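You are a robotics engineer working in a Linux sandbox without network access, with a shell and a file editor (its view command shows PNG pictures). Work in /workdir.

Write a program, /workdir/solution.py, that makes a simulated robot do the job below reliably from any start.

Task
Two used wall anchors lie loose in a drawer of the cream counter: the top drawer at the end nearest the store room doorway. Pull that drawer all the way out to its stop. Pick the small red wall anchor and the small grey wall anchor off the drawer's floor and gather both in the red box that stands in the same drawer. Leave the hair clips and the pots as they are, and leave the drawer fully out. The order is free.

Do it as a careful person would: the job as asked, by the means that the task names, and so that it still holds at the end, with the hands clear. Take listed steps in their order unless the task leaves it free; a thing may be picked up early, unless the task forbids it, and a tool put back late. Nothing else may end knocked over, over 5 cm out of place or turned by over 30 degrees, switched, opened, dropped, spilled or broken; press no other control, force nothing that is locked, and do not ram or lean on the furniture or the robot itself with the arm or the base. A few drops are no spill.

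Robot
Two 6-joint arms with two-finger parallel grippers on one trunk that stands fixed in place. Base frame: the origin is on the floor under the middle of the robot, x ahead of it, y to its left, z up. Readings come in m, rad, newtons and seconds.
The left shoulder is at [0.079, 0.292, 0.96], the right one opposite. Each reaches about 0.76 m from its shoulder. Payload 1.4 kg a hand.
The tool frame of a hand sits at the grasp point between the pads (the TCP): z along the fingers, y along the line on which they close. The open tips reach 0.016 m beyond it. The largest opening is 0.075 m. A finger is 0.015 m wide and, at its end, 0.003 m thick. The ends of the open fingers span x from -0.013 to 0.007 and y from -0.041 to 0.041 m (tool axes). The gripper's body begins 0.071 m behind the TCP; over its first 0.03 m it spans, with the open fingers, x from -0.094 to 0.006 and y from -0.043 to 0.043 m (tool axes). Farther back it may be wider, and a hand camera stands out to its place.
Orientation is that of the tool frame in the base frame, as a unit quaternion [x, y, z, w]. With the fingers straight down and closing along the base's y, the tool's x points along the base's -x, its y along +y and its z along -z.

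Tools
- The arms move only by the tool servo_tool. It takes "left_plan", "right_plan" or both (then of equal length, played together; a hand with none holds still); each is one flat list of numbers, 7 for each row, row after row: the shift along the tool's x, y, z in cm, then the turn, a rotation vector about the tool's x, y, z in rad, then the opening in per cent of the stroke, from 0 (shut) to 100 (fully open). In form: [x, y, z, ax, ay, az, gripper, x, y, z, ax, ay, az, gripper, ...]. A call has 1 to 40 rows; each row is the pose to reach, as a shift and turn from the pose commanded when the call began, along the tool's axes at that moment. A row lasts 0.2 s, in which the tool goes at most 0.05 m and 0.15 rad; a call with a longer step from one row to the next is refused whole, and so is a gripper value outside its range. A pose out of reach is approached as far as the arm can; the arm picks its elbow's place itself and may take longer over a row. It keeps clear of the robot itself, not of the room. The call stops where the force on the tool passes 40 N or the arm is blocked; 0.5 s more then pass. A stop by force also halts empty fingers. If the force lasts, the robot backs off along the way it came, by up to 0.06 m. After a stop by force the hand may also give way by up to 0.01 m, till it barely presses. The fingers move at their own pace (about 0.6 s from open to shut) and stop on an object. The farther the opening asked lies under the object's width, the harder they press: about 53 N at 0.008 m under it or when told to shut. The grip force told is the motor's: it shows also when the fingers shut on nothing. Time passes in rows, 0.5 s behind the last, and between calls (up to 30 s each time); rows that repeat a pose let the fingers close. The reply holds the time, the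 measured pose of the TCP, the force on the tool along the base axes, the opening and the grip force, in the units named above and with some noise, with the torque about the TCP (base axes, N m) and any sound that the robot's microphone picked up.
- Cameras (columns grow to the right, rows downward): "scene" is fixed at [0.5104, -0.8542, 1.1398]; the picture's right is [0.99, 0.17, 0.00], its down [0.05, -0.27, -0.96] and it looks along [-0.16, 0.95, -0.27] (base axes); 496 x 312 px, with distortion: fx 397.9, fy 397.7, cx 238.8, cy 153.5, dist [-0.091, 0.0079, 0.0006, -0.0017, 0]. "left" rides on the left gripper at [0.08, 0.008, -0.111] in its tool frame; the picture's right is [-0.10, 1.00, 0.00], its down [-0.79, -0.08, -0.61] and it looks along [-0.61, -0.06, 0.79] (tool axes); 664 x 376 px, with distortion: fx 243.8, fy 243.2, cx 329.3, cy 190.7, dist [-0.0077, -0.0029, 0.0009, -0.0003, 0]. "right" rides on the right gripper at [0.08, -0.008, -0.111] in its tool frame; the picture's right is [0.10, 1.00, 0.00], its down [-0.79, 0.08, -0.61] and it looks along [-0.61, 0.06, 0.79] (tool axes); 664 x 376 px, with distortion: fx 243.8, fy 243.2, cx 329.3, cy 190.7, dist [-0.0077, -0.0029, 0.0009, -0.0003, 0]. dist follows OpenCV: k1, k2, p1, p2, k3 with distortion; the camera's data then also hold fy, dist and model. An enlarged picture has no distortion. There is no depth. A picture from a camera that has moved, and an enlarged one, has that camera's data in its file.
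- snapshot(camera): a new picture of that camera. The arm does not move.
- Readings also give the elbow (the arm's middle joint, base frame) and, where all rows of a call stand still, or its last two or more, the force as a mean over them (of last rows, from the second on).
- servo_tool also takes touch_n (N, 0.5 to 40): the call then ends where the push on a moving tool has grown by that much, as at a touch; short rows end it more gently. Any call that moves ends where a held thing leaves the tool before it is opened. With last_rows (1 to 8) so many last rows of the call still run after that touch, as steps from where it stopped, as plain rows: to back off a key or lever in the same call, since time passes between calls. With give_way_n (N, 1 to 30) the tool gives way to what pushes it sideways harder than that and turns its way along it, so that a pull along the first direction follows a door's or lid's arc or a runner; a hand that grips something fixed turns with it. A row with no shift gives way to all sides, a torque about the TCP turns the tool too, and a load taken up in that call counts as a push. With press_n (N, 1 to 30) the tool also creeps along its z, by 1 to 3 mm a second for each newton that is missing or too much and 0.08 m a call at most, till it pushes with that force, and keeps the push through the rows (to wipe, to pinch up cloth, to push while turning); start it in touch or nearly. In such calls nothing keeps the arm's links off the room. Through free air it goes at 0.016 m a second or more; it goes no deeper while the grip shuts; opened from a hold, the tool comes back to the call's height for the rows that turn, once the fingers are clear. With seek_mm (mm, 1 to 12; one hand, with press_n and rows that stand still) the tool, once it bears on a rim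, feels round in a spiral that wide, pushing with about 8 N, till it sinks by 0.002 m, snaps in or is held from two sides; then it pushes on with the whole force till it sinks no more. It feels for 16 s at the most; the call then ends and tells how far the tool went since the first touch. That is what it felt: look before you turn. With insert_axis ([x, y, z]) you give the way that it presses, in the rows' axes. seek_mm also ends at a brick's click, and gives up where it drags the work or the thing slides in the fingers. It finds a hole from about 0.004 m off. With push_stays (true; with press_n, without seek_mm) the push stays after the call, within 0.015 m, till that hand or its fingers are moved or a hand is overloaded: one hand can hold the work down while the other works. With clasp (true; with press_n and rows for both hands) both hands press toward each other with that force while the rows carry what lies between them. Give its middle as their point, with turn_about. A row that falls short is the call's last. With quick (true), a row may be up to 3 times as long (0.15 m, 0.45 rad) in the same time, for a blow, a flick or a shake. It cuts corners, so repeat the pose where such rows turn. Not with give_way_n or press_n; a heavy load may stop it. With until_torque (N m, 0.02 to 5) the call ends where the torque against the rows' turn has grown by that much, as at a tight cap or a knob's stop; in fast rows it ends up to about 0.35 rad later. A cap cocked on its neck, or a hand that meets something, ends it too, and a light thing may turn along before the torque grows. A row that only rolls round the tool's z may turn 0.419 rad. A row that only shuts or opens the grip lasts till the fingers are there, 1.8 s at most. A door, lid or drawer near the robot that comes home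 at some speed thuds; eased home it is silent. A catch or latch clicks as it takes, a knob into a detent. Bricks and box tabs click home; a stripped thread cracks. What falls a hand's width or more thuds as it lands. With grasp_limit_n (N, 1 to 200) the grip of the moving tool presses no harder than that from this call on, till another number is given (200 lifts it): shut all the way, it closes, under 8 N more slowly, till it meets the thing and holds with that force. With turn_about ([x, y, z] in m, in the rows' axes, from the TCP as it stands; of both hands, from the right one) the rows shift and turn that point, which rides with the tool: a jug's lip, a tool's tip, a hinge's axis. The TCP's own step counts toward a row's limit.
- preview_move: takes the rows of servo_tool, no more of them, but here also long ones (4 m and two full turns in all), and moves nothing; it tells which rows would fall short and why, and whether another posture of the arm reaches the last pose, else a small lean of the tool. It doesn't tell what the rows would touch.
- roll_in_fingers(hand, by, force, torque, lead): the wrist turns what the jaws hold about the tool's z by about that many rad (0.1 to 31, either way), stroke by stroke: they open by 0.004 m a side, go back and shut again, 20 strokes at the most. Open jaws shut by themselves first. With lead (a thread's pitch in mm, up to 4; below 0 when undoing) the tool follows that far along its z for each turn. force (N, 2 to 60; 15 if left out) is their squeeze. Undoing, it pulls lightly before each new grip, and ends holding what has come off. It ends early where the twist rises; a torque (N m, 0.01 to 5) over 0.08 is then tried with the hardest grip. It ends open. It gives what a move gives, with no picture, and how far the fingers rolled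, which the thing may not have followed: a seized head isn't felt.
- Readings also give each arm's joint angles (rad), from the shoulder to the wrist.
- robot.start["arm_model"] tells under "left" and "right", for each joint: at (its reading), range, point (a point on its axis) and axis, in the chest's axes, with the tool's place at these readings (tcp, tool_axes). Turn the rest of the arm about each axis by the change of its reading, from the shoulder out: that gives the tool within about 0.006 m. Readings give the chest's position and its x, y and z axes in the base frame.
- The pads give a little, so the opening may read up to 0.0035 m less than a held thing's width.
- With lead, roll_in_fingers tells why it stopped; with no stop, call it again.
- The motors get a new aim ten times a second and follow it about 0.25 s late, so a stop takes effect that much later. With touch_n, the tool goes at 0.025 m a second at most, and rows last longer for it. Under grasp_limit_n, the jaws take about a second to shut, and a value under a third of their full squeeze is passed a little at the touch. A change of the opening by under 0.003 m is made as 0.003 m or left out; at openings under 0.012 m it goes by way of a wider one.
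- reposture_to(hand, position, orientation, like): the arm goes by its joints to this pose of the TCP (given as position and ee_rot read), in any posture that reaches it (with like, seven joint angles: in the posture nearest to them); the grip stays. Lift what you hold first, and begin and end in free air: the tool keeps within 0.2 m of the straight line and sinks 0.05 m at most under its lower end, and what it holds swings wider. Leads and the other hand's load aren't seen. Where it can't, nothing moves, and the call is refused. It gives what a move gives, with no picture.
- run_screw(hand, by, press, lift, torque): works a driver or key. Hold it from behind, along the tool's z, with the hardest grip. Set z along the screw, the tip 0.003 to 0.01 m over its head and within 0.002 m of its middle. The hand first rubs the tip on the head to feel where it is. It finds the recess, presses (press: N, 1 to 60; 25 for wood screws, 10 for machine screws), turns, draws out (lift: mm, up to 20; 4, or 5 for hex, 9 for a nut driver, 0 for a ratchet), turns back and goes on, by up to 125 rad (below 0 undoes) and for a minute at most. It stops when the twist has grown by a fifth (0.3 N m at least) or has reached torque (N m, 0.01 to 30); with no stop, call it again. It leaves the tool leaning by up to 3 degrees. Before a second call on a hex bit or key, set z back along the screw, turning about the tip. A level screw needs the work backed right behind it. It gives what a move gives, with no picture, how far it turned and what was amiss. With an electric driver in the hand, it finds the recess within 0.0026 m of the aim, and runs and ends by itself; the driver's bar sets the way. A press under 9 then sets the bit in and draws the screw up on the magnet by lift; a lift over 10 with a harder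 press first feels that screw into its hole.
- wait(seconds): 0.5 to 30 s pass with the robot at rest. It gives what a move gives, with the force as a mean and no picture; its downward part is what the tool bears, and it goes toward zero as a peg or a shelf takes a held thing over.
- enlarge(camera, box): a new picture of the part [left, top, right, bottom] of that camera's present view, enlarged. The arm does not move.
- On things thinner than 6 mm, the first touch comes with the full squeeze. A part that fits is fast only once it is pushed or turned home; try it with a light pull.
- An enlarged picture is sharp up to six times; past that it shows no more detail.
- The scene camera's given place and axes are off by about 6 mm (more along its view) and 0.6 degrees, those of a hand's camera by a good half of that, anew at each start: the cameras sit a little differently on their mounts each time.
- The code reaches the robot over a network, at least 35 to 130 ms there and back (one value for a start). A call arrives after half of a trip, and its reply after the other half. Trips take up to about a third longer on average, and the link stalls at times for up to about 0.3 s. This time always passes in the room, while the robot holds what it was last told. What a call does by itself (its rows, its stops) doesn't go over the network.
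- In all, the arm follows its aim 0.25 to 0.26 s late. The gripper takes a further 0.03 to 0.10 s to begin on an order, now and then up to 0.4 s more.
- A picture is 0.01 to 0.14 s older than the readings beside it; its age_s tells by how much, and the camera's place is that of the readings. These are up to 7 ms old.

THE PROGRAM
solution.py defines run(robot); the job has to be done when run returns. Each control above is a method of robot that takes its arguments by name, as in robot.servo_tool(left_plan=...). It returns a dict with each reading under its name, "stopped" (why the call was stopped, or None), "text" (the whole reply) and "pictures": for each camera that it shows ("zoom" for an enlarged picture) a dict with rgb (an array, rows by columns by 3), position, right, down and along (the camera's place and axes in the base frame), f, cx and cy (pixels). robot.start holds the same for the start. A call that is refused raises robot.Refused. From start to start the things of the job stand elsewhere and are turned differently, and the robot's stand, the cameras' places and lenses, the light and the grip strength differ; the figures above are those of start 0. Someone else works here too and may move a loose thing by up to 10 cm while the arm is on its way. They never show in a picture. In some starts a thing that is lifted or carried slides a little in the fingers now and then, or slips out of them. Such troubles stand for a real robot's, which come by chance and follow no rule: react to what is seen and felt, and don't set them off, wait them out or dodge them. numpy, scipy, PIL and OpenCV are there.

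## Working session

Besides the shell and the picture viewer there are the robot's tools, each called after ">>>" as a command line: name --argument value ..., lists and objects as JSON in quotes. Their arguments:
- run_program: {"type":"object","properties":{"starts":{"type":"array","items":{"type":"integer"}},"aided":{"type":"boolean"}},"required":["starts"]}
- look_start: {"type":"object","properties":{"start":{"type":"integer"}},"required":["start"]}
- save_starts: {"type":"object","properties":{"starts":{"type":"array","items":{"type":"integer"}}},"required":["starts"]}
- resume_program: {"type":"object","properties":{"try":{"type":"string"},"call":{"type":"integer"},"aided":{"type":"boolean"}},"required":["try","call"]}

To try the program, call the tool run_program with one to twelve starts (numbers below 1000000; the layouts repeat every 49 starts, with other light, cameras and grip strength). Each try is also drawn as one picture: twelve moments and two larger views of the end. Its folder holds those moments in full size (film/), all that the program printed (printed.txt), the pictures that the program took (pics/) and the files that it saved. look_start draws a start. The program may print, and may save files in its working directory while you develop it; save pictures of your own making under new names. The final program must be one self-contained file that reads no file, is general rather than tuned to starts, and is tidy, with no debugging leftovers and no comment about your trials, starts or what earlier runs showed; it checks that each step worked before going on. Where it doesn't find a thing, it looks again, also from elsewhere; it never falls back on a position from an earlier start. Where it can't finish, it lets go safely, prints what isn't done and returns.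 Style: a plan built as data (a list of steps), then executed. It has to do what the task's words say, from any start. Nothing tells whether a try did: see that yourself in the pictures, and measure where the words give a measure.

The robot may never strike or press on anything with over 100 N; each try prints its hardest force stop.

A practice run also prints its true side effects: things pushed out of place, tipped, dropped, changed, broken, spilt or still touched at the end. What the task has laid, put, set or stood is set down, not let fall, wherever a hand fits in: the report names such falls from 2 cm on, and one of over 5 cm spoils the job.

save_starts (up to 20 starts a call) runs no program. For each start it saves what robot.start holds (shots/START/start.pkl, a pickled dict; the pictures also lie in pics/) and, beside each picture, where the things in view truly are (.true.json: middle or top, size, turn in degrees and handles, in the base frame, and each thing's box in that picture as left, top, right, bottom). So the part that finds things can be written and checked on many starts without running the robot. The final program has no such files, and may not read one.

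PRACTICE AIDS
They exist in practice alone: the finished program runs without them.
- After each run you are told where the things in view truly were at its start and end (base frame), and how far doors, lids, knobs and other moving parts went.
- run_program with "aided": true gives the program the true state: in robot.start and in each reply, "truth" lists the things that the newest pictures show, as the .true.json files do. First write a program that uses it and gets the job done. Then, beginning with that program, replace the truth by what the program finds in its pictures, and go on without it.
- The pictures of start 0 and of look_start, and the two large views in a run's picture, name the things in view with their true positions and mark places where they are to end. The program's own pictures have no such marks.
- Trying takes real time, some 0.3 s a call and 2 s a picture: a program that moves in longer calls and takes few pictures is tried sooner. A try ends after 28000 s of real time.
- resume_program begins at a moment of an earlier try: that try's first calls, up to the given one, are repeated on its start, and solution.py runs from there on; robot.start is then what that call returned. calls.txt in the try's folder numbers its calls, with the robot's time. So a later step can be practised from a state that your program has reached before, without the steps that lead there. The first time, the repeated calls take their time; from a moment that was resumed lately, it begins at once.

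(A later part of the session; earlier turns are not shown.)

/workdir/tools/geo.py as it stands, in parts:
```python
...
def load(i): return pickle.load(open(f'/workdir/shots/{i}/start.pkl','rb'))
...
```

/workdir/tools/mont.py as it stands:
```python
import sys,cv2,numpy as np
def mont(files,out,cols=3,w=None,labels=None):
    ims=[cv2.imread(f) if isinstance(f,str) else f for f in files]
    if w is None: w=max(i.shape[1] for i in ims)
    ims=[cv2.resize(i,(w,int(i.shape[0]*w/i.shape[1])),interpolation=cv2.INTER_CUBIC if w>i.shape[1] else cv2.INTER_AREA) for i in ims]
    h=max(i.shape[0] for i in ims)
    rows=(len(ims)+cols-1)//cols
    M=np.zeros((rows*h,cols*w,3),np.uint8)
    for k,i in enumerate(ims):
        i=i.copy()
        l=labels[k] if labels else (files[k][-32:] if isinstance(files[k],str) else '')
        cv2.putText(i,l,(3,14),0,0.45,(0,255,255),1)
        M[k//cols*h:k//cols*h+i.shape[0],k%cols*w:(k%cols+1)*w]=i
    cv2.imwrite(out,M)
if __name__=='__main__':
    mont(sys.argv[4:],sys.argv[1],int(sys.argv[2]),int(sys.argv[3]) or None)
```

View /workdir/view/a.png

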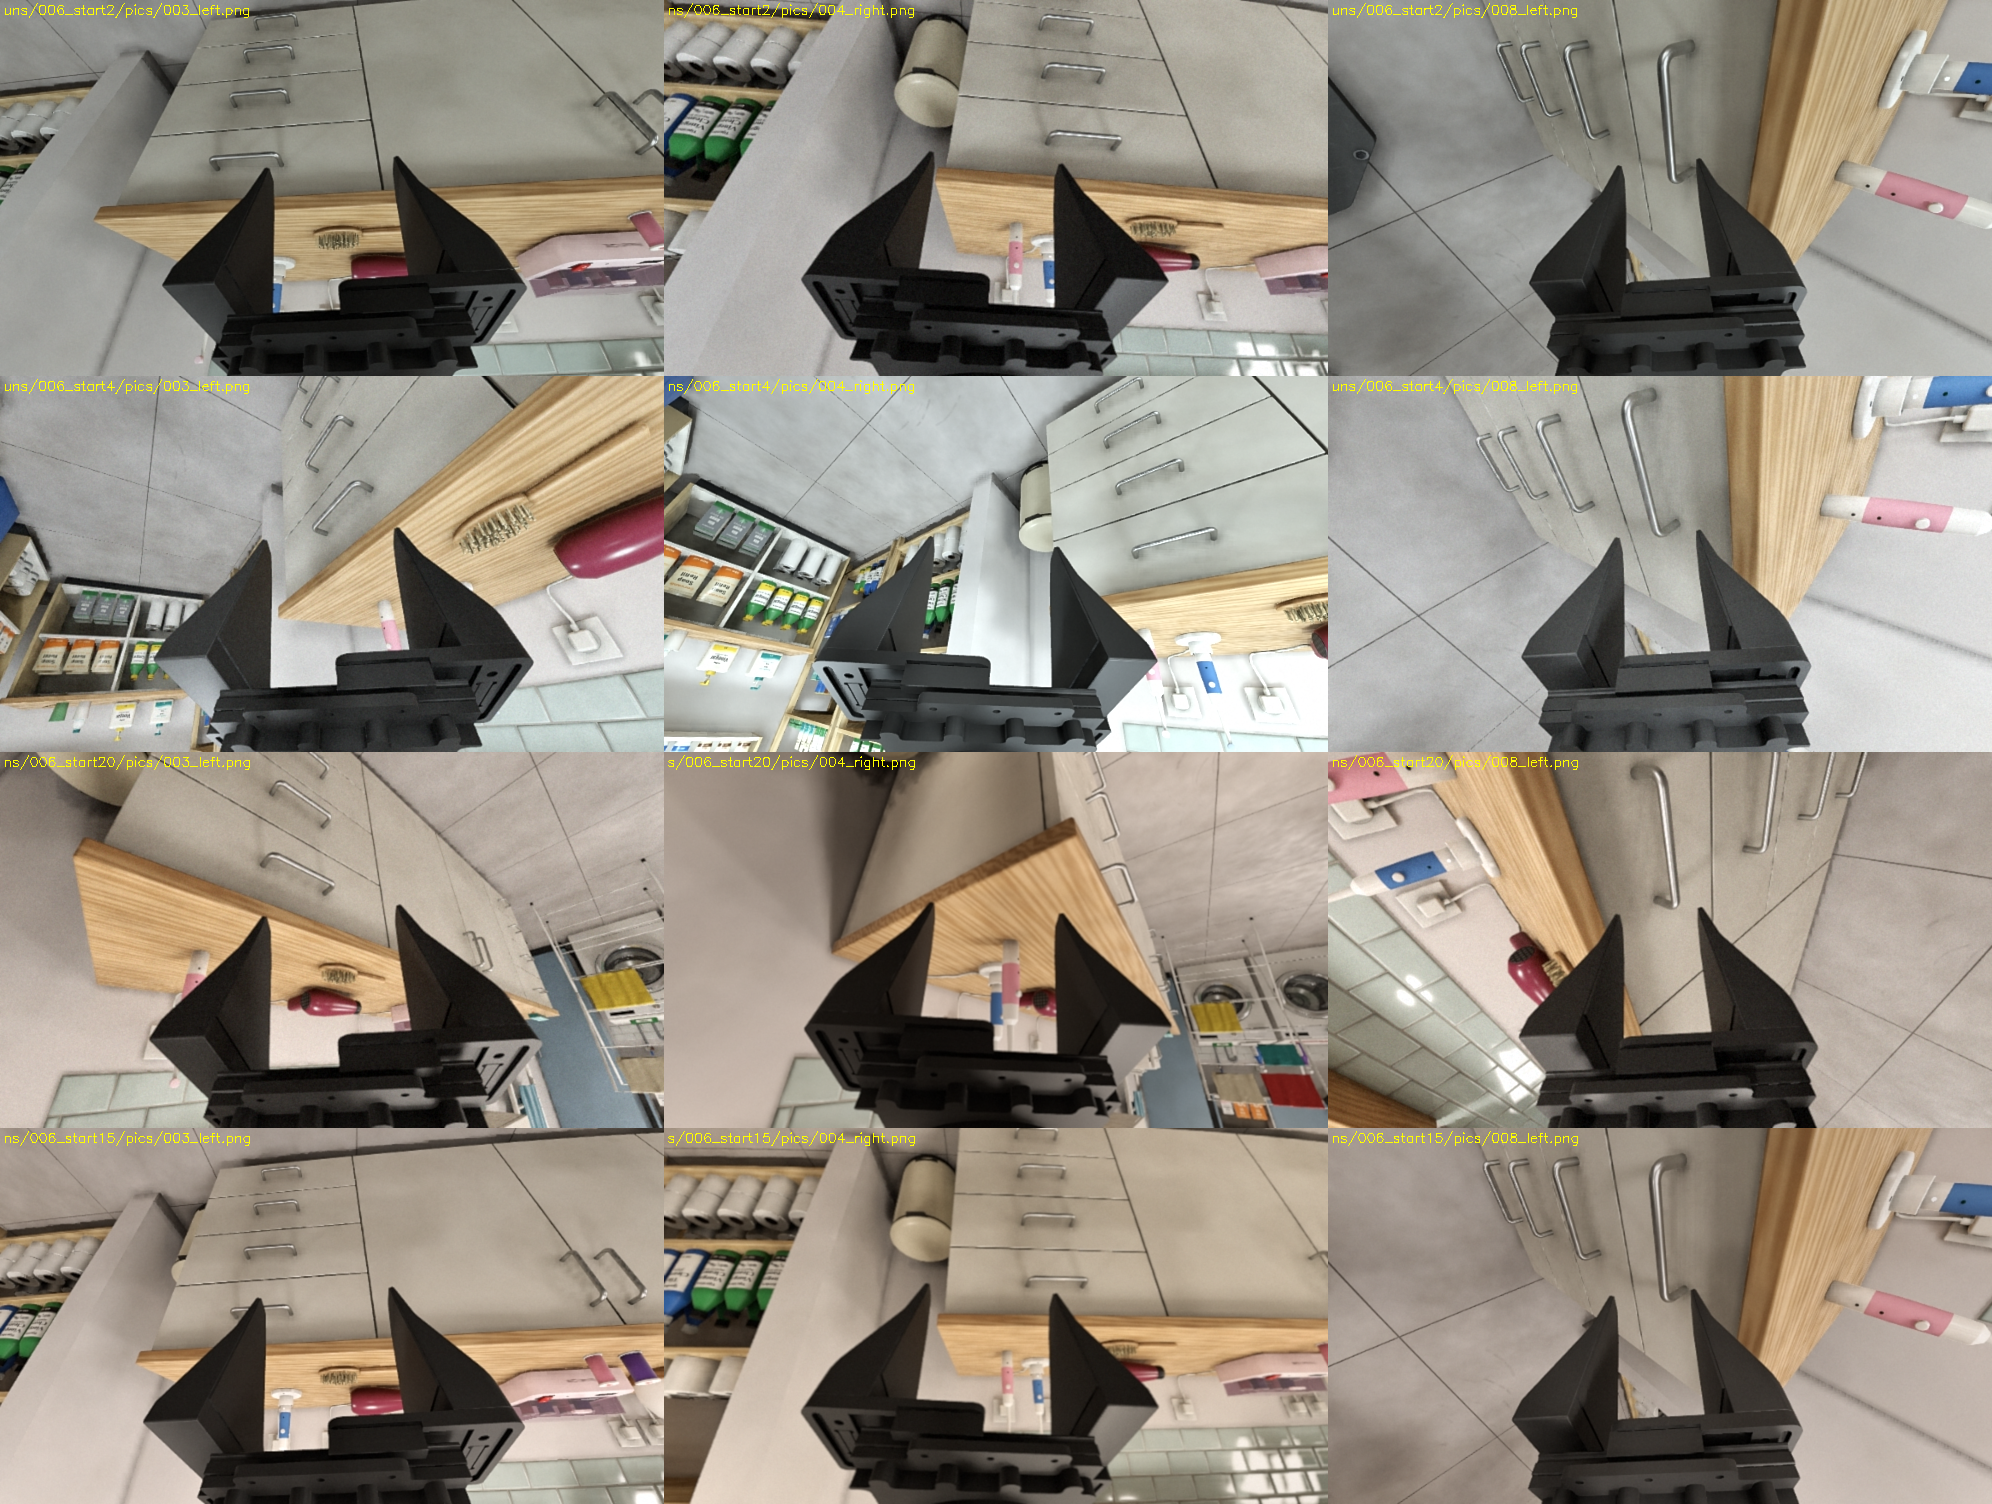

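View /workdir/view/b.png

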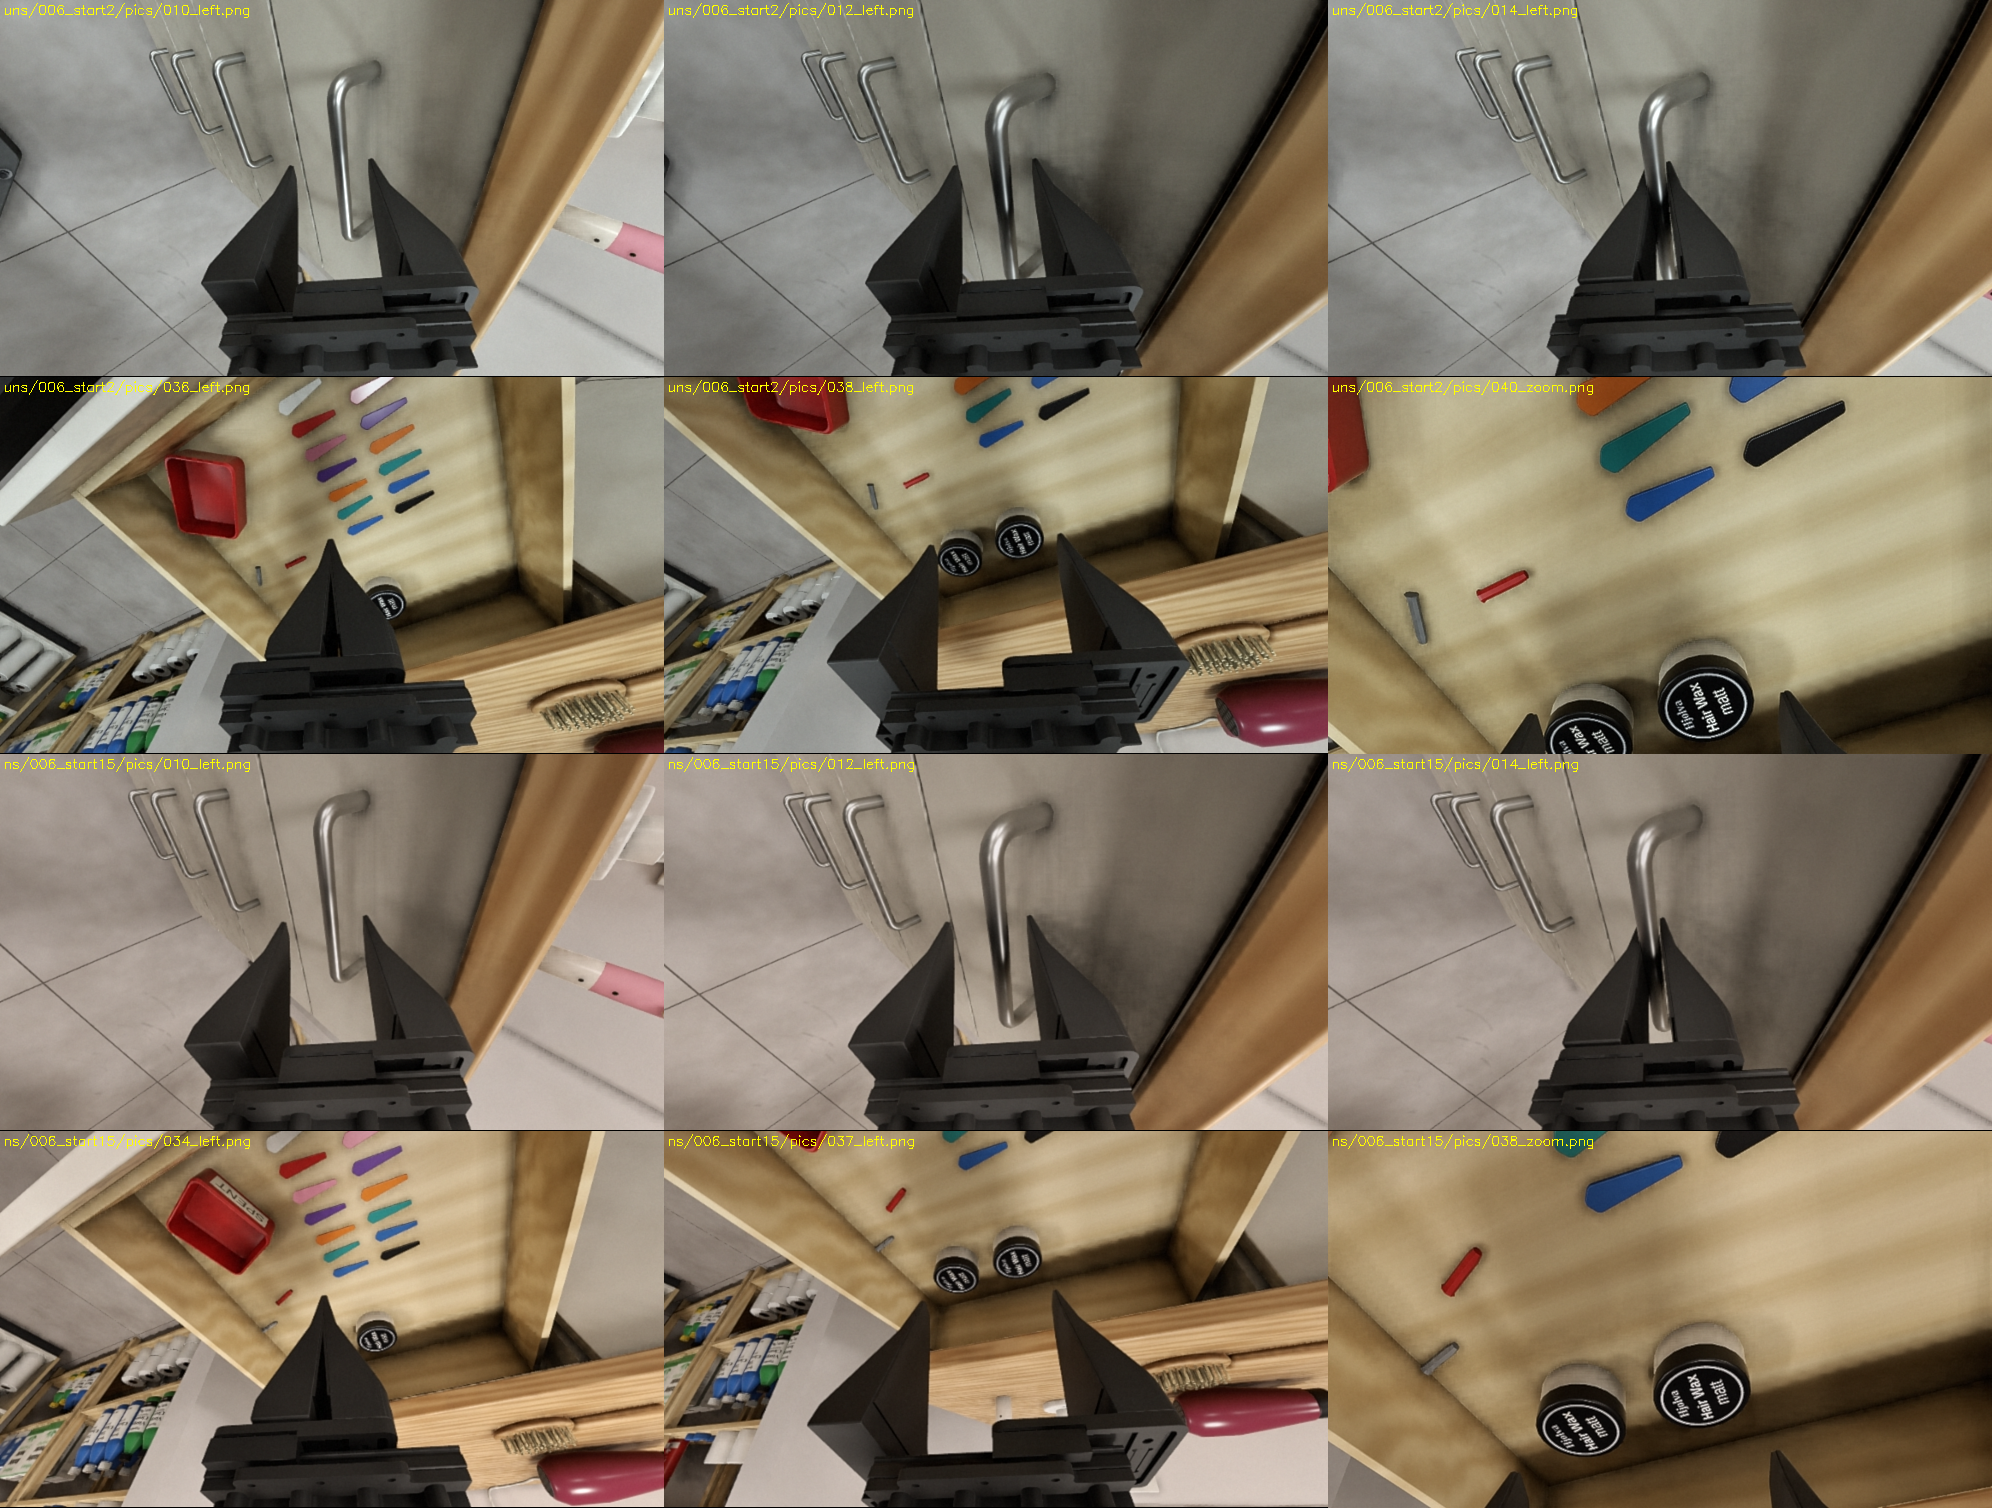

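```bash
cd /workdir; cat > tools/fit0.py <<'E'
import numpy as np,cv2,pickle,glob,sys
from scipy.spatial.transform import Rotation as Rot
from scipy.ndimage import gaussian_filter1d
np.set_printoptions(precision=4,suppress=True,linewidth=200)
D=dict(face=0.035,yl=0.25,yr=-0.248,g1=0.667,g2=0.482,g3=0.297,g4=0.112,tx=0.02,tz0=0.85,ty=-0.265,door=0.8,door2=1.35,
       hw=0.064,pitch=0.185,pt=0.018,pw=0.248,ptop=0.847,pbot=0.67,wi=0.213,wo=0.225,wz=0.80,fi=0.065,back=0.55,depth=0.62)
def edges(D,d):
    g=type('g',(),D);E=[]
    def add(k,a,b):E.append((k,np.array(a,float),np.array(b,float)))
    add('wood',(g.tx,g.ty,g.tz0),(g.tx,1.2,g.tz0))
    add('step',(g.tx,g.ty,0.88),(g.tx,1.2,0.88))
    add('step',(g.tx,g.ty,0.88),(0.5,g.ty,0.88))
    add('line',(g.face,g.yl,g.g4),(g.face,g.yl,0.82))
    add('line',(g.face,g.door,g.g4),(g.face,g.door,0.65))
    if d<0.01:
        for z in (g.g1,g.g2,g.g3): add('line',(g.face,g.yr,z),(g.face,g.yl,z))
        add('step',(g.face,g.yr,g.g4),(g.face,1.2,g.g4))
        add('step',(g.face,g.yr,g.g4),(g.face,g.yr,0.82))
        for k in range(4):
            z=0.771-k*g.pitch
            add('bar',(0,-g.hw+0.012,z),(0,g.hw-0.012,z))
            for s in(1,-1): add('bar',(0.012,s*g.hw,z),(g.face-0.003,s*g.hw,z))
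    else:
        f=g.face-d
        add('step',(f,-g.pw,g.ptop),(f,g.pw,g.ptop))
        add('step',(f+g.pt,-g.pw,g.ptop),(f+g.pt,g.pw,g.ptop))
        add('bar',(-d,-g.hw+0.012,0.771),(-d,g.hw-0.012,0.771))
        for s in(1,-1):
            add('bar',(0.012-d,s*g.hw,0.771),(f-0.003,s*g.hw,0.771))
            add('step',(f,s*g.pw,g.ptop),(f+g.pt,s*g.pw,g.ptop))
            add('step',(f+0.03,s*g.wi,g.wz),(g.face,s*g.wi,g.wz))
            add('step',(f+0.03,s*g.wo,g.wz),(g.face,s*g.wo,g.wz))
            add('soft',(f+0.03,s*g.wi,0.696),(g.face,s*g.wi,0.696))
        add('soft',(g.fi-d,-g.wi,0.696),(g.fi-d,g.wi,0.696))
        add('step',(g.fi-d,-g.wi,g.wz),(g.fi-d,g.wi,g.wz))
        add('soft',(g.back-d,-g.wi,0.696),(g.back-d,g.wi,0.696))
    return E
class V:
    def __init__(s,pic,o,A):
        s.K=np.array([[pic['f'],0,pic['cx']],[0,pic.get('fy',pic['f']),pic['cy']],[0,0,1]])
        s.rgb=cv2.undistort(pic['rgb'],s.K,np.array(pic['dist'])) if 'dist' in pic else pic['rgb']
        s.c=A.T@(np.array(pic['position'])-o);s.R=A.T@np.array([pic['right'],pic['down'],pic['along']]).T
        s.R=Rot.from_matrix(s.R).as_matrix()
        s.c0,s.R0=s.c.copy(),s.R.copy()
    def proj(s,X,c=None,R=None):
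        P=(np.atleast_2d(X)-(s.c if c is None else c))@(s.R if R is None else R)
        z=np.maximum(P[:,2:],1e-3)
        return P[:,:2]/z*[s.K[0,0],s.K[1,1]]+s.K[:2,2]
    def draw(s,E,k=2):
        im=cv2.resize(s.rgb[:,:,::-1],None,fx=k,fy=k,interpolation=cv2.INTER_CUBIC)
        for t,a,b in E:
            X=a+(b-a)*np.linspace(0,1,max(3,int(np.linalg.norm(b-a)/0.01)))[:,None]
            for u in s.proj(X):
                if np.abs(u).max()<3000: cv2.circle(im,tuple(np.round(((u+0.5)*k-0.5)*16).astype(int)),16,(255,0,255) if t!='bar' else (0,255,0),-1,cv2.LINE_AA,4)
        return im
def runviews(run):
    out=[];last=None
    for f in sorted(glob.glob(run+'/rep*.pkl')):
        tag,r,cmd=pickle.load(open(f,'rb'))
        if 'left_position' in r: last=r
        if tag=='start':
            T=[t for t in r['truth'] if 'far right top drawer' in t['name']][0]
            a=-np.array(T['axis']);a/=np.linalg.norm(a);A=np.array([a,np.cross([0,0,1],a),[0,0,1]]).T
            o=np.array(T['handles'][0]);o[2]=0
        for c,p in r.get('pictures',{}).items():
            if c in('left','right'):
                v=V(p,o,A);v.hand=c;v.name=f[-22:]+c
                tt=[t for t in r['truth'] if 'far right top drawer' in t['name']]
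                v.d=tt[0]['now'] if tt else out[-1].d
                v.tcp=A.T@(np.array(last[c+'_position'])-o);v.TR=A.T@Rot.from_quat(last[c+'_ee_rot']).as_matrix()
                v.q=np.delete(last[c+'_joint angles'],2);v.w=last[c+'_grip_width'];v.A=A;v.o=o
                v.things=[dict(t,centre=A.T@(np.array(t['centre'])-o)) for t in r['truth']]
                out.append(v)
    return out
E
python3 - <<'E'
import sys;sys.path.insert(0,'tools')
from fit0 import *
from mont import mont
vs=runviews('runs/006_start2')
print([(v.name,v.d) for v in vs])
mont([vs[i].draw(edges(D,vs[i].d),1.5) for i in [2,3,4,8,9,10]],'view/a.png',2)
E
```

```text
[('/006_start2/rep000.pklright', 0.0), ('/006_start2/rep000.pklleft', 0.0), ('/006_start2/rep003.pklleft', 0.0), ('/006_start2/rep004.pklright', 0.0), ('/006_start2/rep007.pklleft', 0.0), ('/006_start2/rep009.pklleft', 0.0), ('/006_start2/rep011.pklleft', -0.0), ('/006_start2/rep013.pklleft', -0.0), ('/006_start2/rep019.pklleft', 0.2566), ('/006_start2/rep030.pklleft', 0.39), ('/006_start2/rep032.pklleft', 0.39), ('/006_start2/rep034.pklleft', 0.39)]
```

View /workdir/view/a.png

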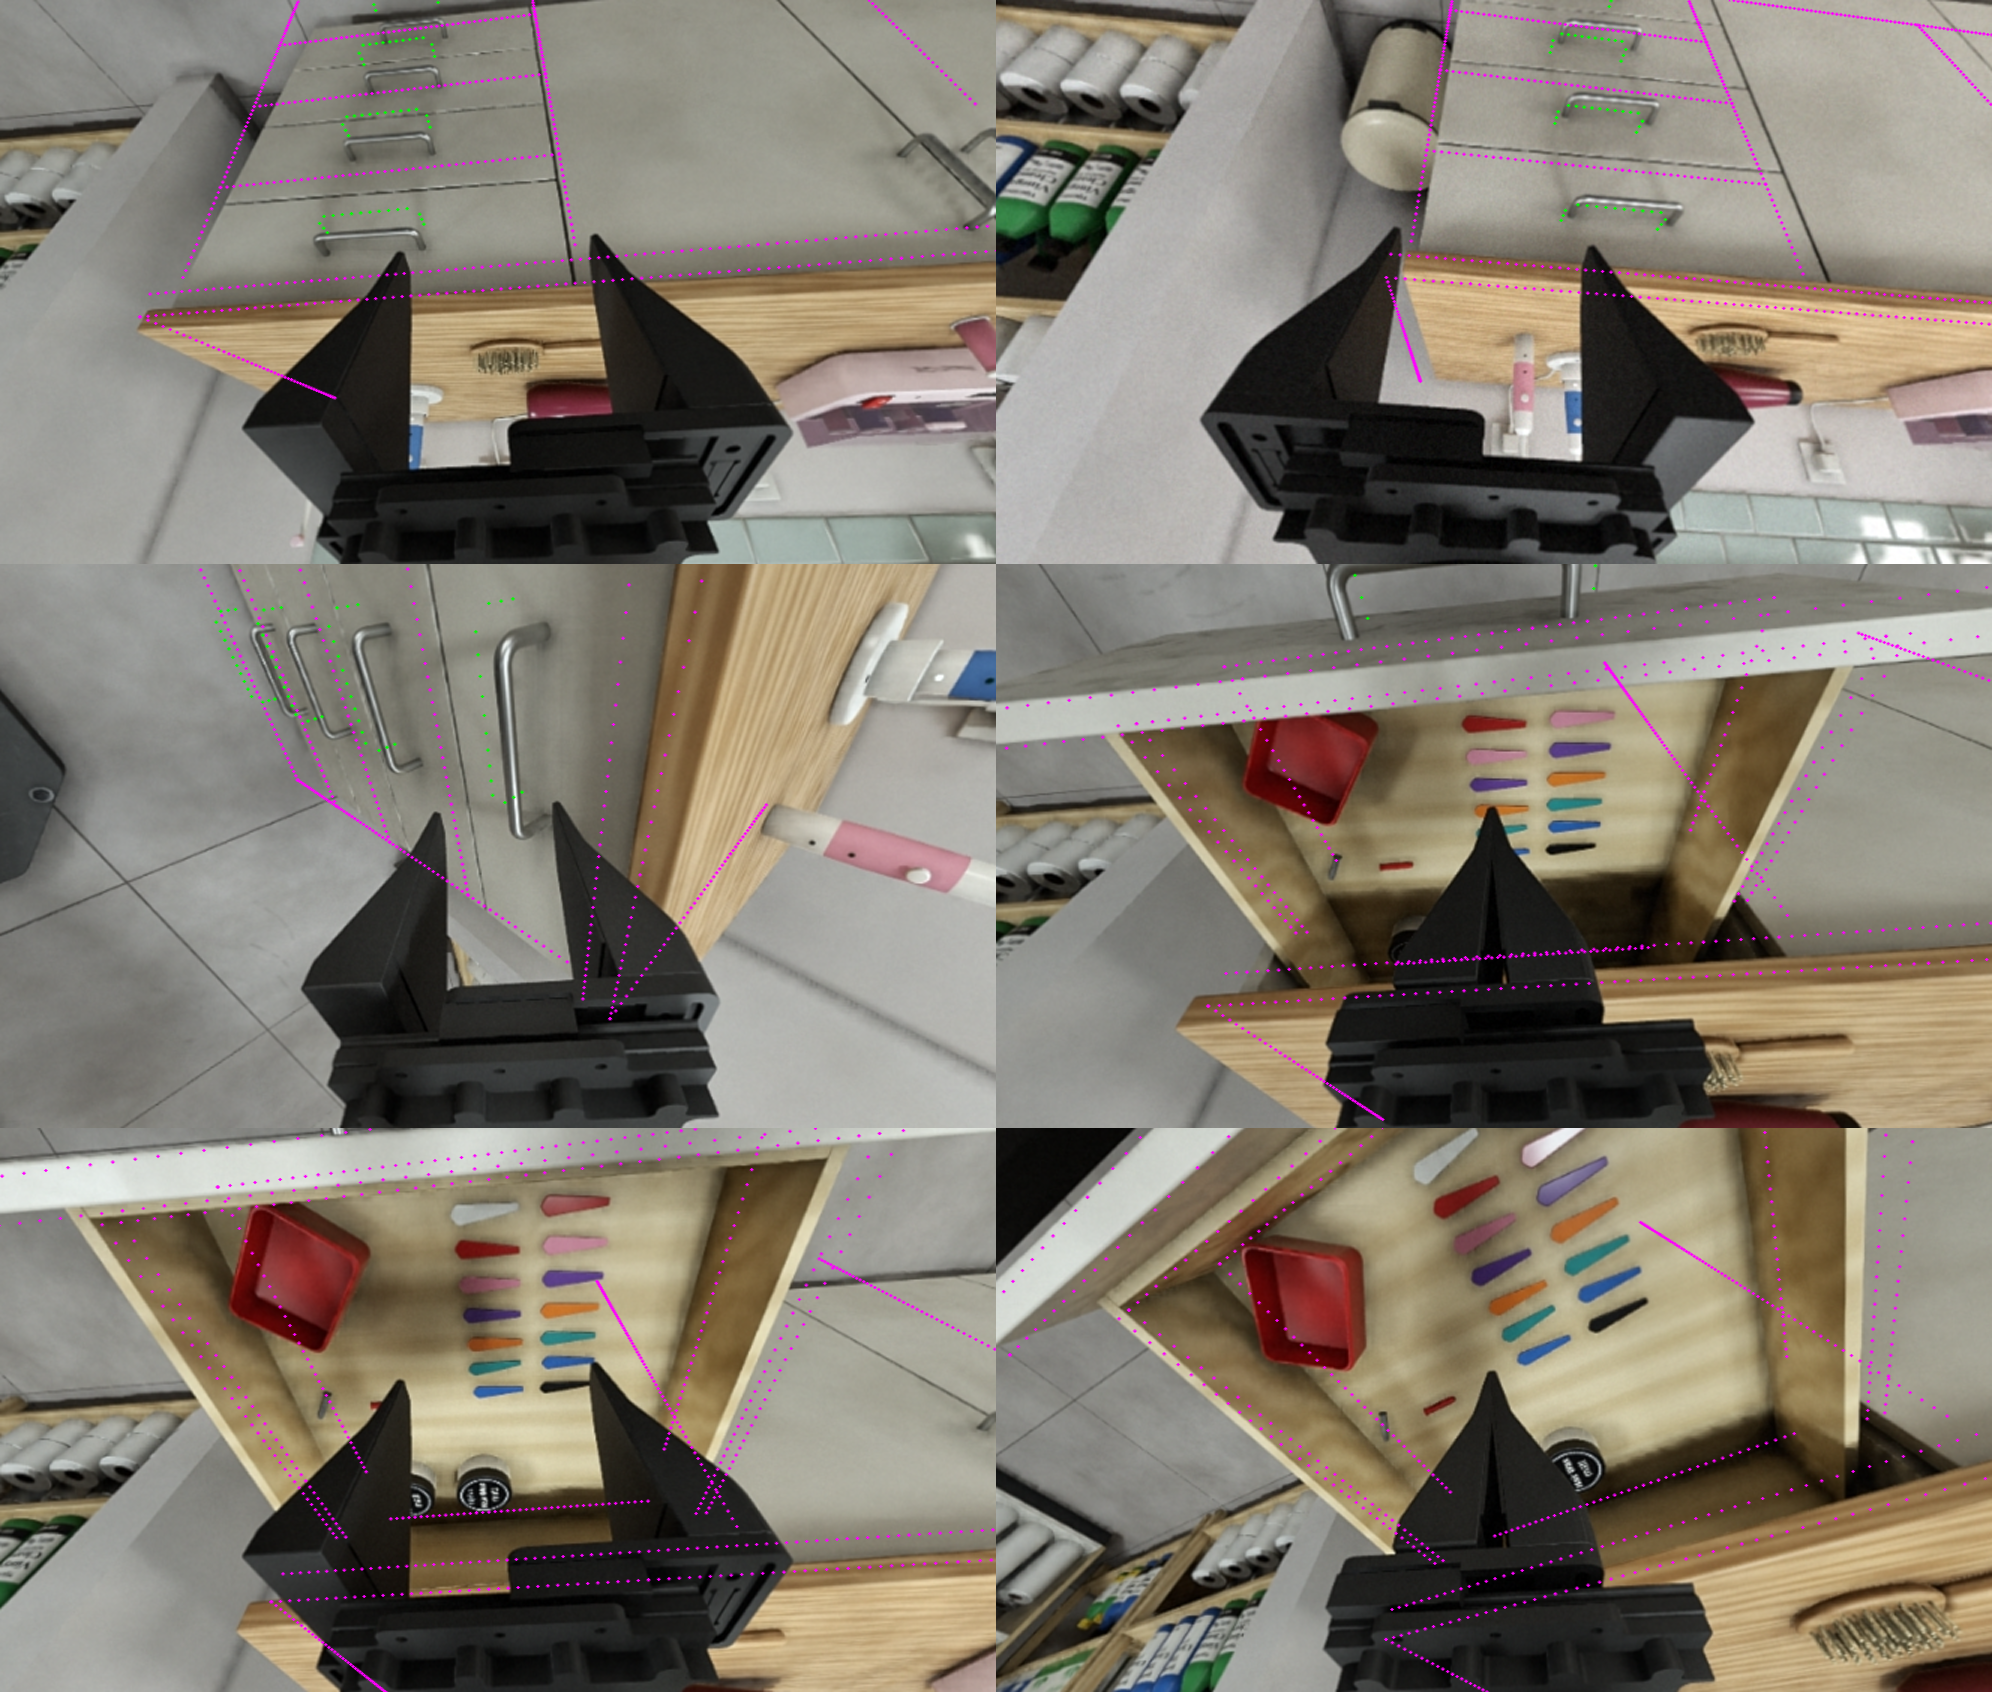

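```bash
cd /workdir; cat >> tools/fit0.py <<'E'
from scipy.optimize import least_squares
def gripmask(rgb):
    g=cv2.GaussianBlur(rgb.max(2),(0,0),1.5)
    m=(g<95).astype(np.uint8);m[:140]=0
    m=cv2.morphologyEx(m,cv2.MORPH_OPEN,np.ones((3,3),np.uint8))
    n,l=cv2.connectedComponents(m)
    k=np.bincount(l[330:,250:420].ravel());k[0]=0
    m=(l==k.argmax()).astype(np.uint8)
    m[300:,190:480]=1
    return cv2.dilate(m,np.ones((9,9),np.uint8))>0
def segments(v):
    g=cv2.cvtColor(v.rgb,cv2.COLOR_RGB2GRAY)
    S=cv2.createLineSegmentDetector(cv2.LSD_REFINE_STD,0.8,0.6,1.0).detect(g)[0].reshape(-1,4).astype(float)
    m=gripmask(v.rgb);mid=(S[:,:2]+S[:,2:])/2;L=np.linalg.norm(S[:,:2]-S[:,2:],axis=1)
    ok=(L>14)&~m[np.clip(mid[:,1],0,375).astype(int),np.clip(mid[:,0],0,663).astype(int)]
    return S[ok]
def vp(v):
    S=segments(v);Ki=np.linalg.inv(v.K)
    a=np.c_[S[:,:2],np.ones(len(S))]@Ki.T;b=np.c_[S[:,2:],np.ones(len(S))]@Ki.T
    L=np.linalg.norm(S[:,:2]-S[:,2:],axis=1)
    a/=np.linalg.norm(a,axis=1)[:,None];b/=np.linalg.norm(b,axis=1)[:,None]
    n=np.cross(a,b);n/=np.linalg.norm(n,axis=1)[:,None];m=a+b;m/=np.linalg.norm(m,axis=1)[:,None]
    def res(R):
        return np.abs(n@np.swapaxes(R,-1,-2))/np.sqrt(np.maximum(1-(m@np.swapaxes(R,-1,-2))**2,0.01))
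    g=np.radians(np.arange(-9,9.1,1.5));W=np.array(np.meshgrid(g,g,g)).reshape(3,-1).T
    Rs=Rot.from_rotvec(W).as_matrix()@v.R0
    sc=(np.exp(-0.5*(res(Rs).min(-1)/0.025)**2)*L).sum(1)
    w=W[sc.argmax()]
    f=lambda w:res(Rot.from_rotvec(w).as_matrix()@v.R0).min(-1)*L**1.0
    w=least_squares(f,w,loss='cauchy',f_scale=0.4).x
    return w
E
python3 - <<'E'
import sys;sys.path.insert(0,'tools')
from fit0 import *
for s in [2,4,20,15]:
  for v in runviews(f'runs/006_start{s}'):
    w=vp(v)
    print(v.name,v.q,'tool',np.degrees(v.TR.T@w).round(1),'world',np.degrees(v.A@w).round(1))
E
```

```text
/006_start2/rep000.pklright [0.244 0.192 1.785 1.161 1.566 0.246] tool [ 2.  -1.1  1.4] world [-2.  -1.1 -1.4]
/006_start2/rep000.pklleft [0.656 0.476 1.396 1.258 1.56  0.653] tool [ 0.6  4.  -2.1] world [-0.6  4.1  2. ]
/006_start2/rep003.pklleft [ 0.497 -0.094  1.848  1.009  1.766  0.461] tool [ 0.8  4.  -1.3] world [-1.2  4.   0.8]
/006_start2/rep004.pklright [ 0.496 -0.096  1.843  1.012  1.766  0.452] tool [ 1.4 -1.1  1.3] world [-0.7 -1.1 -1.7]
/006_start2/rep007.pklleft [ 0.887  0.679  1.644  0.246  2.155 -0.85 ] tool [3.8 0.  0.6] world [ 0.4  3.8 -0.4]
/006_start2/rep009.pklleft [ 0.794  0.913  1.485  0.131  2.108 -0.941] tool [3.9 0.4 0.7] world [ 0.7  3.9 -0.2]
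/006_start2/rep011.pklleft [ 0.756  1.045  1.349  0.119  2.086 -0.977] tool [3.7 0.4 0.7] world [ 0.7  3.8 -0.2]
/006_start2/rep013.pklleft [ 0.754  1.047  1.346  0.103  2.091 -0.977] tool [3.9 0.2 0.5] world [ 0.5  3.9 -0.3]
/006_start2/rep019.pklleft [0.728 0.714 1.107 1.239 1.644 0.716] tool [ 0.5  4.2 -1.3] world [-0.6  4.2  1.3]
/006_start2/rep030.pklleft [0.89  0.438 1.457 1.208 1.634 0.89 ] tool [-0.9  3.8 -1.8] world [0.8 3.8 1.9]
/006_start2/rep032.pklleft [0.803 0.703 1.098 1.332 1.574 0.368] tool [ 2.   2.9 -2.6] world [-0.6  3.5  2.5]
/006_start2/rep034.pklleft [0.674 0.911 0.719 1.34  1.621 0.321] tool [ 1.8  3.7 -1.8] world [-0.8  4.2  1.5]
/006_start4/rep000.pklright [0.628 0.428 1.471 1.234 1.576 0.625] tool [ 2.2  0.7 -2.9] world [-2.2  0.7  2.9]
/006_start4/rep000.pklleft [-0.73   0.082  1.703  1.351  1.583 -0.73 ] tool [2.4 1.5 5. ] world [-2.5  1.6 -4.9]
/006_start4/rep003.pklleft [ 0.499 -0.106  1.859  1.007  1.772  0.457] tool [-2.1  0.9  5.5] world [ 4.2  0.8 -4.1]
/006_start4/rep004.pklright [ 0.499 -0.098  1.848  1.007  1.768  0.461] tool [ 0.9  1.8 -3.8] world [-2.4  1.8  3.1]
/006_start4/rep007.pklleft [ 0.707  0.859  1.265  0.923  2.351 -0.108] tool [-1.3  1.3  7.3] world [ 5.3  3.3 -4.3]
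/006_start4/rep009.pklleft [ 0.586  0.951  1.342  0.635  2.346 -0.276] tool [-1.4  1.9  7.5] world [ 5.8  3.8 -3.9]
/006_start4/rep011.pklleft [ 0.529  1.026  1.337  0.527  2.334 -0.354] tool [-0.5  2.2  7.8] world [ 5.4  4.7 -3.9]
/006_start4/rep013.pklleft [ 0.532  1.035  1.33   0.529  2.328 -0.271] tool [-1.1  2.1  7.4] world [ 5.4  4.2 -3.7]
/006_start4/rep019.pklleft [0.682 0.614 1.344 1.182 1.677 1.452] tool [-1.8 -2.4  6.4] world [ 3.4  0.1 -6.2]
/006_start4/rep028.pklleft [0.831 0.586 1.267 1.292 1.67  1.628] tool [-2.2 -2.6  5.8] world [ 3.8  0.1 -5.6]
/006_start4/rep030.pklleft [0.695 0.723 1.105 1.297 1.58  0.703] tool [-2.5 -0.1  5.6] world [ 2.6 -0.1 -5.5]
/006_start4/rep032.pklleft [0.468 0.824 0.93  1.372 1.571 0.595] tool [-1.9 -0.1  5. ] world [ 2.   0.1 -5. ]
006_start20/rep000.pklright [0.803 0.365 1.562 1.213 1.566 0.799] tool [-2.  -1.6 -3.2] world [ 2.  -1.6  3.2]
006_start20/rep000.pklleft [0.159 0.082 1.545 1.517 1.571 0.159] tool [ 1.8 -1.6  1. ] world [-1.8 -1.6 -1. ]
006_start20/rep003.pklleft [ 0.494 -0.093  1.847  1.009  1.766  0.452] tool [ 1.5 -2.   0.6] world [-1.1 -2.  -1.1]
006_start20/rep004.pklright [ 0.503 -0.096  1.85   1.004  1.773  0.463] tool [-1.8 -2.1 -2.8] world [ 0.5 -2.1  3.3]
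006_start20/rep007.pklleft [ 0.04   0.394  2.135 -0.03   1.07   0.99 ] tool [ 2.1 -1.3  2.2] world [ 0.2 -3.3 -0.6]
006_start20/rep009.pklleft [ 0.138  0.668  1.988 -0.183  1.127  1.077] tool [ 2.2 -1.2  2.1] world [ 0.1 -3.2 -0.7]
006_start20/rep011.pklleft [ 0.176  0.81   1.873 -0.223  1.154  1.11 ] tool [ 2.3 -1.2  2.1] world [ 0.1 -3.3 -0.7]
006_start20/rep013.pklleft [ 0.176  0.813  1.868 -0.209  1.161  1.131] tool [ 2.1 -1.2  1.9] world [ 0.1 -3.  -0.6]
006_start20/rep019.pklleft [ 0.154  0.232  1.826  1.     1.51  -0.618] tool [-0.8 -2.6  1.2] world [-1.1 -2.5 -1.1]
006_start20/rep028.pklleft [ 0.023  0.042  1.941  1.105  1.506 -0.759] tool [-1.2 -2.6  1.6] world [-0.9 -2.7 -1.5]
006_start20/rep030.pklleft [ 0.129  0.295  1.714  1.127  1.564 -0.312] tool [ 0.1 -2.6  1. ] world [-1.2 -2.3 -1. ]
006_start20/rep032.pklleft [ 0.281  0.628  1.227  1.279  1.567 -0.243] tool [ 1.  -2.4  0.9] world [-2.  -1.6 -0.9]
006_start15/rep000.pklright [0.204 0.131 1.761 1.262 1.566 0.204] tool [-0.6 -4.1  2.9] world [ 0.6 -4.1 -2.9]
006_start15/rep000.pklleft [0.579 0.333 1.452 1.349 1.56  0.574] tool [ 0.5  2.6 -1.6] world [-0.4  2.6  1.6]
006_start15/rep003.pklleft [ 0.499 -0.096  1.845  1.014  1.768  0.461] tool [ 0.4  2.7 -1. ] world [-0.8  2.7  0.7]
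006_start15/rep004.pklright [ 0.492 -0.096  1.847  1.005  1.766  0.452] tool [-1.6 -3.6  3.4] world [ 2.9 -3.6 -2.4]
006_start15/rep007.pklleft [ 0.735  0.927  1.203  0.365  2.072 -0.997] tool [ 2.2 -0.6 -0.5] world [-0.8  2.2 -0.1]
006_start15/rep009.pklleft [ 0.667  1.232  0.853  0.375  2.03  -1.058] tool [ 2.8 -0.3 -0.2] world [-0.4  2.8 -0.1]
006_start15/rep011.pklleft [ 0.637  1.518  0.396  0.546  2.011 -1.084] tool [ 2.5 -0.3 -0.2] world [-0.3  2.5 -0.1]
006_start15/rep013.pklleft [ 0.634  1.506  0.428  0.492  2.012 -1.098] tool [ 2.9 -0.2 -0.2] world [-0.3  2.9 -0.1]
006_start15/rep019.pklleft [0.667 0.915 0.749 1.389 1.642 0.658] tool [ 0.7  2.9 -1.1] world [-0.8  2.9  1.1]
006_start15/rep028.pklleft [0.74  0.688 1.072 1.333 1.621 0.738] tool [-0.   2.8 -1.6] world [-0.1  2.8  1.7]
006_start15/rep030.pklleft [0.695 0.817 0.88  1.276 1.628 0.344] tool [ 1.   2.2 -1.6] world [-0.5  2.5  1.4]
006_start15/rep032.pklleft [0.6   0.969 0.634 1.126 1.693 0.283] tool [ 1.3  2.6 -1.2] world [-0.9  3.   0.6]
```

```bash
cd /workdir; cat >> tools/fit0.py <<'E'
def boxes(D,d):
    g=type('g',(),D);f=g.face-d
    B=[((g.tx,g.ty,g.tz0),(0.65,2,0.88))]
    if d>0.01:
        B+=[((f,-g.pw,g.pbot),(f+g.pt,g.pw,g.ptop)),((f,-g.wo,0.685),(g.back-d,g.wo,0.696)),
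            ((f,-g.wo,0.685),(g.back-d,-g.wi,g.wz)),((f,g.wi,0.685),(g.back-d,g.wo,g.wz)),((f,-g.wo,0.685),(g.fi-d,g.wo,g.wz))]
    return np.array(B)
def hidden(c,X,B):
    r=X-c;r=np.where(np.abs(r)<1e-9,1e-9,r)
    t0=(B[:,None,0]+0.0015-c)/r;t1=(B[:,None,1]-0.0015-c)/r
    a=np.minimum(t0,t1).max(-1);b=np.maximum(t0,t1).min(-1)
    return ((a<b)&(a<1)&(b>0)).any(0)
def prep(v):
    L=np.log(v.rgb.astype(np.float32)+12)
    v.F=np.dstack([L.mean(2),L[...,0]-L[...,2],L[...,0]-L[...,1]]);v.m=gripmask(v.rgb)
    v.m[:3]=v.m[-3:]=True;v.m[:,:3]=v.m[:,-3:]=True
def measure(v,D,w):
    E=edges(D,v.d);B=boxes(D,v.d);out=[]
    for ei,(k,a,b) in enumerate(E):
        t=np.linspace(0,1,400);X=a+(b-a)*t[:,None];u=v.proj(X)
        ok=(((X-v.c)@v.R)[:,2]>0.03)&(u>0).all(1)&(u<[663,375]).all(1)
        if ok.sum()<3: continue
        t,X,u=t[ok],X[ok],u[ok]
        s=np.linalg.norm(u-u[0],axis=1)
        if s[-1]<5: continue
        n=max(1,int(s[-1]/10));idx=np.searchsorted(s,(np.arange(n)+0.5)/n*s[-1]);t,X,u=t[idx],X[idx],u[idx]
        e=v.proj(X+(b-a)*1e-3)-u;e/=np.linalg.norm(e,axis=1)[:,None];N=np.c_[-e[:,1],e[:,0]]
        rad=0.0057*v.K[0,0]/((X-v.c)@v.R)[:,2] if k=='bar' else 0*t
        W=int(w+rad.max()+4)
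        o=np.arange(-W,W+0.1,0.5)
        P=(u[:,None,None]+o[None,:,None,None]*N[:,None,None]+np.arange(-4,5,2)[None,None,:,None]*e[:,None,None]).astype(np.float32)
        pr=cv2.remap(v.F,P.reshape(n,-1,2),None,cv2.INTER_LINEAR,borderMode=cv2.BORDER_REPLICATE).reshape(n,len(o),5,3).mean(2)
        bad=cv2.remap(v.m.astype(np.uint8),P[:,:,2],None,cv2.INTER_NEAREST,borderValue=1)>0
        g=gaussian_filter1d(pr,1.6,axis=1,order=1)*2
        if k=='line': r=gaussian_filter1d(pr[...,0],2,axis=1,order=2)*12
        elif k=='wood': r=np.abs(g[...,1])*2
        elif k=='soft': r=np.abs(g[...,0])
        else: r=np.linalg.norm(g*[1,1.5,1.5],axis=2)
        if k=='bar':
            r=np.array([np.sqrt(np.interp(o+q,o,x)*np.interp(o-q,o,x)) for x,q in zip(r,rad)])
        r=np.maximum(r,0)*~bad
        rr=r*np.exp(-0.5*(o/(w*0.7))**2)*(np.abs(o)<=w)
        rr[:,1:-1]*=(r[:,1:-1]>=r[:,2:])&(r[:,1:-1]>=r[:,:-2])
        j=rr.argmax(1).clip(1,len(o)-2);i=np.arange(n)
        good=(rr[i,j]>0.012)&~hidden(v.c,X,B)&~bad[:,len(o)//2]
        off=o[j]+0.25*(r[i,j-1]-r[i,j+1])/np.minimum(r[i,j-1]-2*r[i,j]+r[i,j+1],-1e-9)
        for m in np.where(good)[0]: out.append((ei,t[m],*(u[m]+off[m]*N[m]),*N[m],min(1,r[m,j[m]]/0.05)*(0.5 if k in('soft','bar') else 1)))
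    return np.array(out)
def posed(v,x):
    Q=Rot.from_rotvec(x[3:6]).as_matrix()
    return v.tcp+x[:3]+Q@(v.c0-v.tcp),Q@v.R0
def resid(v,x,E,M):
    A=np.array([e[1] for e in E])[M[:,0].astype(int)];B=np.array([e[2] for e in E])[M[:,0].astype(int)]
    return ((v.proj(A+(B-A)*M[:,1:2],*posed(v,x))-M[:,2:4])*M[:,4:6]).sum(1)
def refine(v,D,ws=(14,10,7,5,3),sp=0.008):
    E=edges(D,v.d)
    for w in ws:
        v.c,v.R=posed(v,v.x);M=measure(v,D,w)
        def f(x):
            r=resid(v,x,E,M);s=max(0.7,w/4)
            return np.r_[np.sign(r)*np.sqrt(np.log1p((r/s)**2))*M[:,6],x[:3]/sp,(x[3:]-v.w0)/0.008]
        v.x=least_squares(f,v.x,x_scale=0.01).x
    v.c,v.R=posed(v,v.x);v.M=M
    return np.median(np.abs(resid(v,v.x,E,M)))
E
cat > tools/t1.py <<'E'
import sys;sys.path.insert(0,'tools')
from fit0 import *
from mont import mont
D.update(door=0.69,g1=0.672,g2=0.487,g3=0.302,g4=0.117)
vs=runviews('runs/006_start2')
for v in vs:
    prep(v);v.w0=vp(v);v.x=np.r_[0,0,0,v.w0];v.c,v.R=posed(v,v.x)
    e=refine(v,D)
    print(v.name,e,len(v.M),v.x[:3]*1000,np.degrees(v.x[3:]-v.w0))
mont([vs[i].draw(edges(D,vs[i].d),1.5) for i in [2,3,4,8,9,10]],'view/a.png',2)
E
python3 tools/t1.py
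```

```text
/006_start2/rep000.pklright 0.20577530287419443 160 [7.5411 7.4029 1.2281] [ 0.3201 -0.058  -0.0387]
/006_start2/rep000.pklleft 0.3717179257382075 174 [20.2123 -6.6515 -7.8948] [ 0.2996  0.505  -0.4225]
/006_start2/rep003.pklleft 0.5317242518759971 233 [-1.4631  6.3139 -6.378 ] [ 0.2845 -0.3351 -0.2806]
/006_start2/rep004.pklright 0.6334410535555987 187 [ 0.6946 -5.0038  2.257 ] [ 0.2853 -0.4764  0.3617]
/006_start2/rep007.pklleft 0.3312155793438703 145 [ 2.8999 20.7385 -3.8795] [ 0.4782 -0.3302  0.1566]
/006_start2/rep009.pklleft 0.5550823844701405 161 [ 4.6952 -2.4032 -4.0582] [2.0618 0.1052 1.0569]
/006_start2/rep011.pklleft 0.3555411417166575 121 [1.5231 7.9513 0.4433] [ 0.459  -0.1726  0.3304]
/006_start2/rep013.pklleft 0.4472115784351563 123 [ 2.3916 15.3322  0.6179] [ 0.5118 -0.2218  0.257 ]
/006_start2/rep019.pklleft 0.5000793716944248 325 [ 1.1399 11.8948  2.6711] [1.6168 0.4446 0.3365]
/006_start2/rep030.pklleft 0.6193804387802346 272 [ 1.2528 19.9277  5.6032] [-1.2948 -1.2445 -0.2265]
/006_start2/rep032.pklleft 0.6445580185767117 183 [ 2.8065  3.5732 -2.0431] [ 1.8698 -0.1913 -0.6656]
/006_start2/rep034.pklleft 0.1285384500981748 105 [-2.5603  1.0708  0.4143] [ 0.9083  0.1152 -0.0977]
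```

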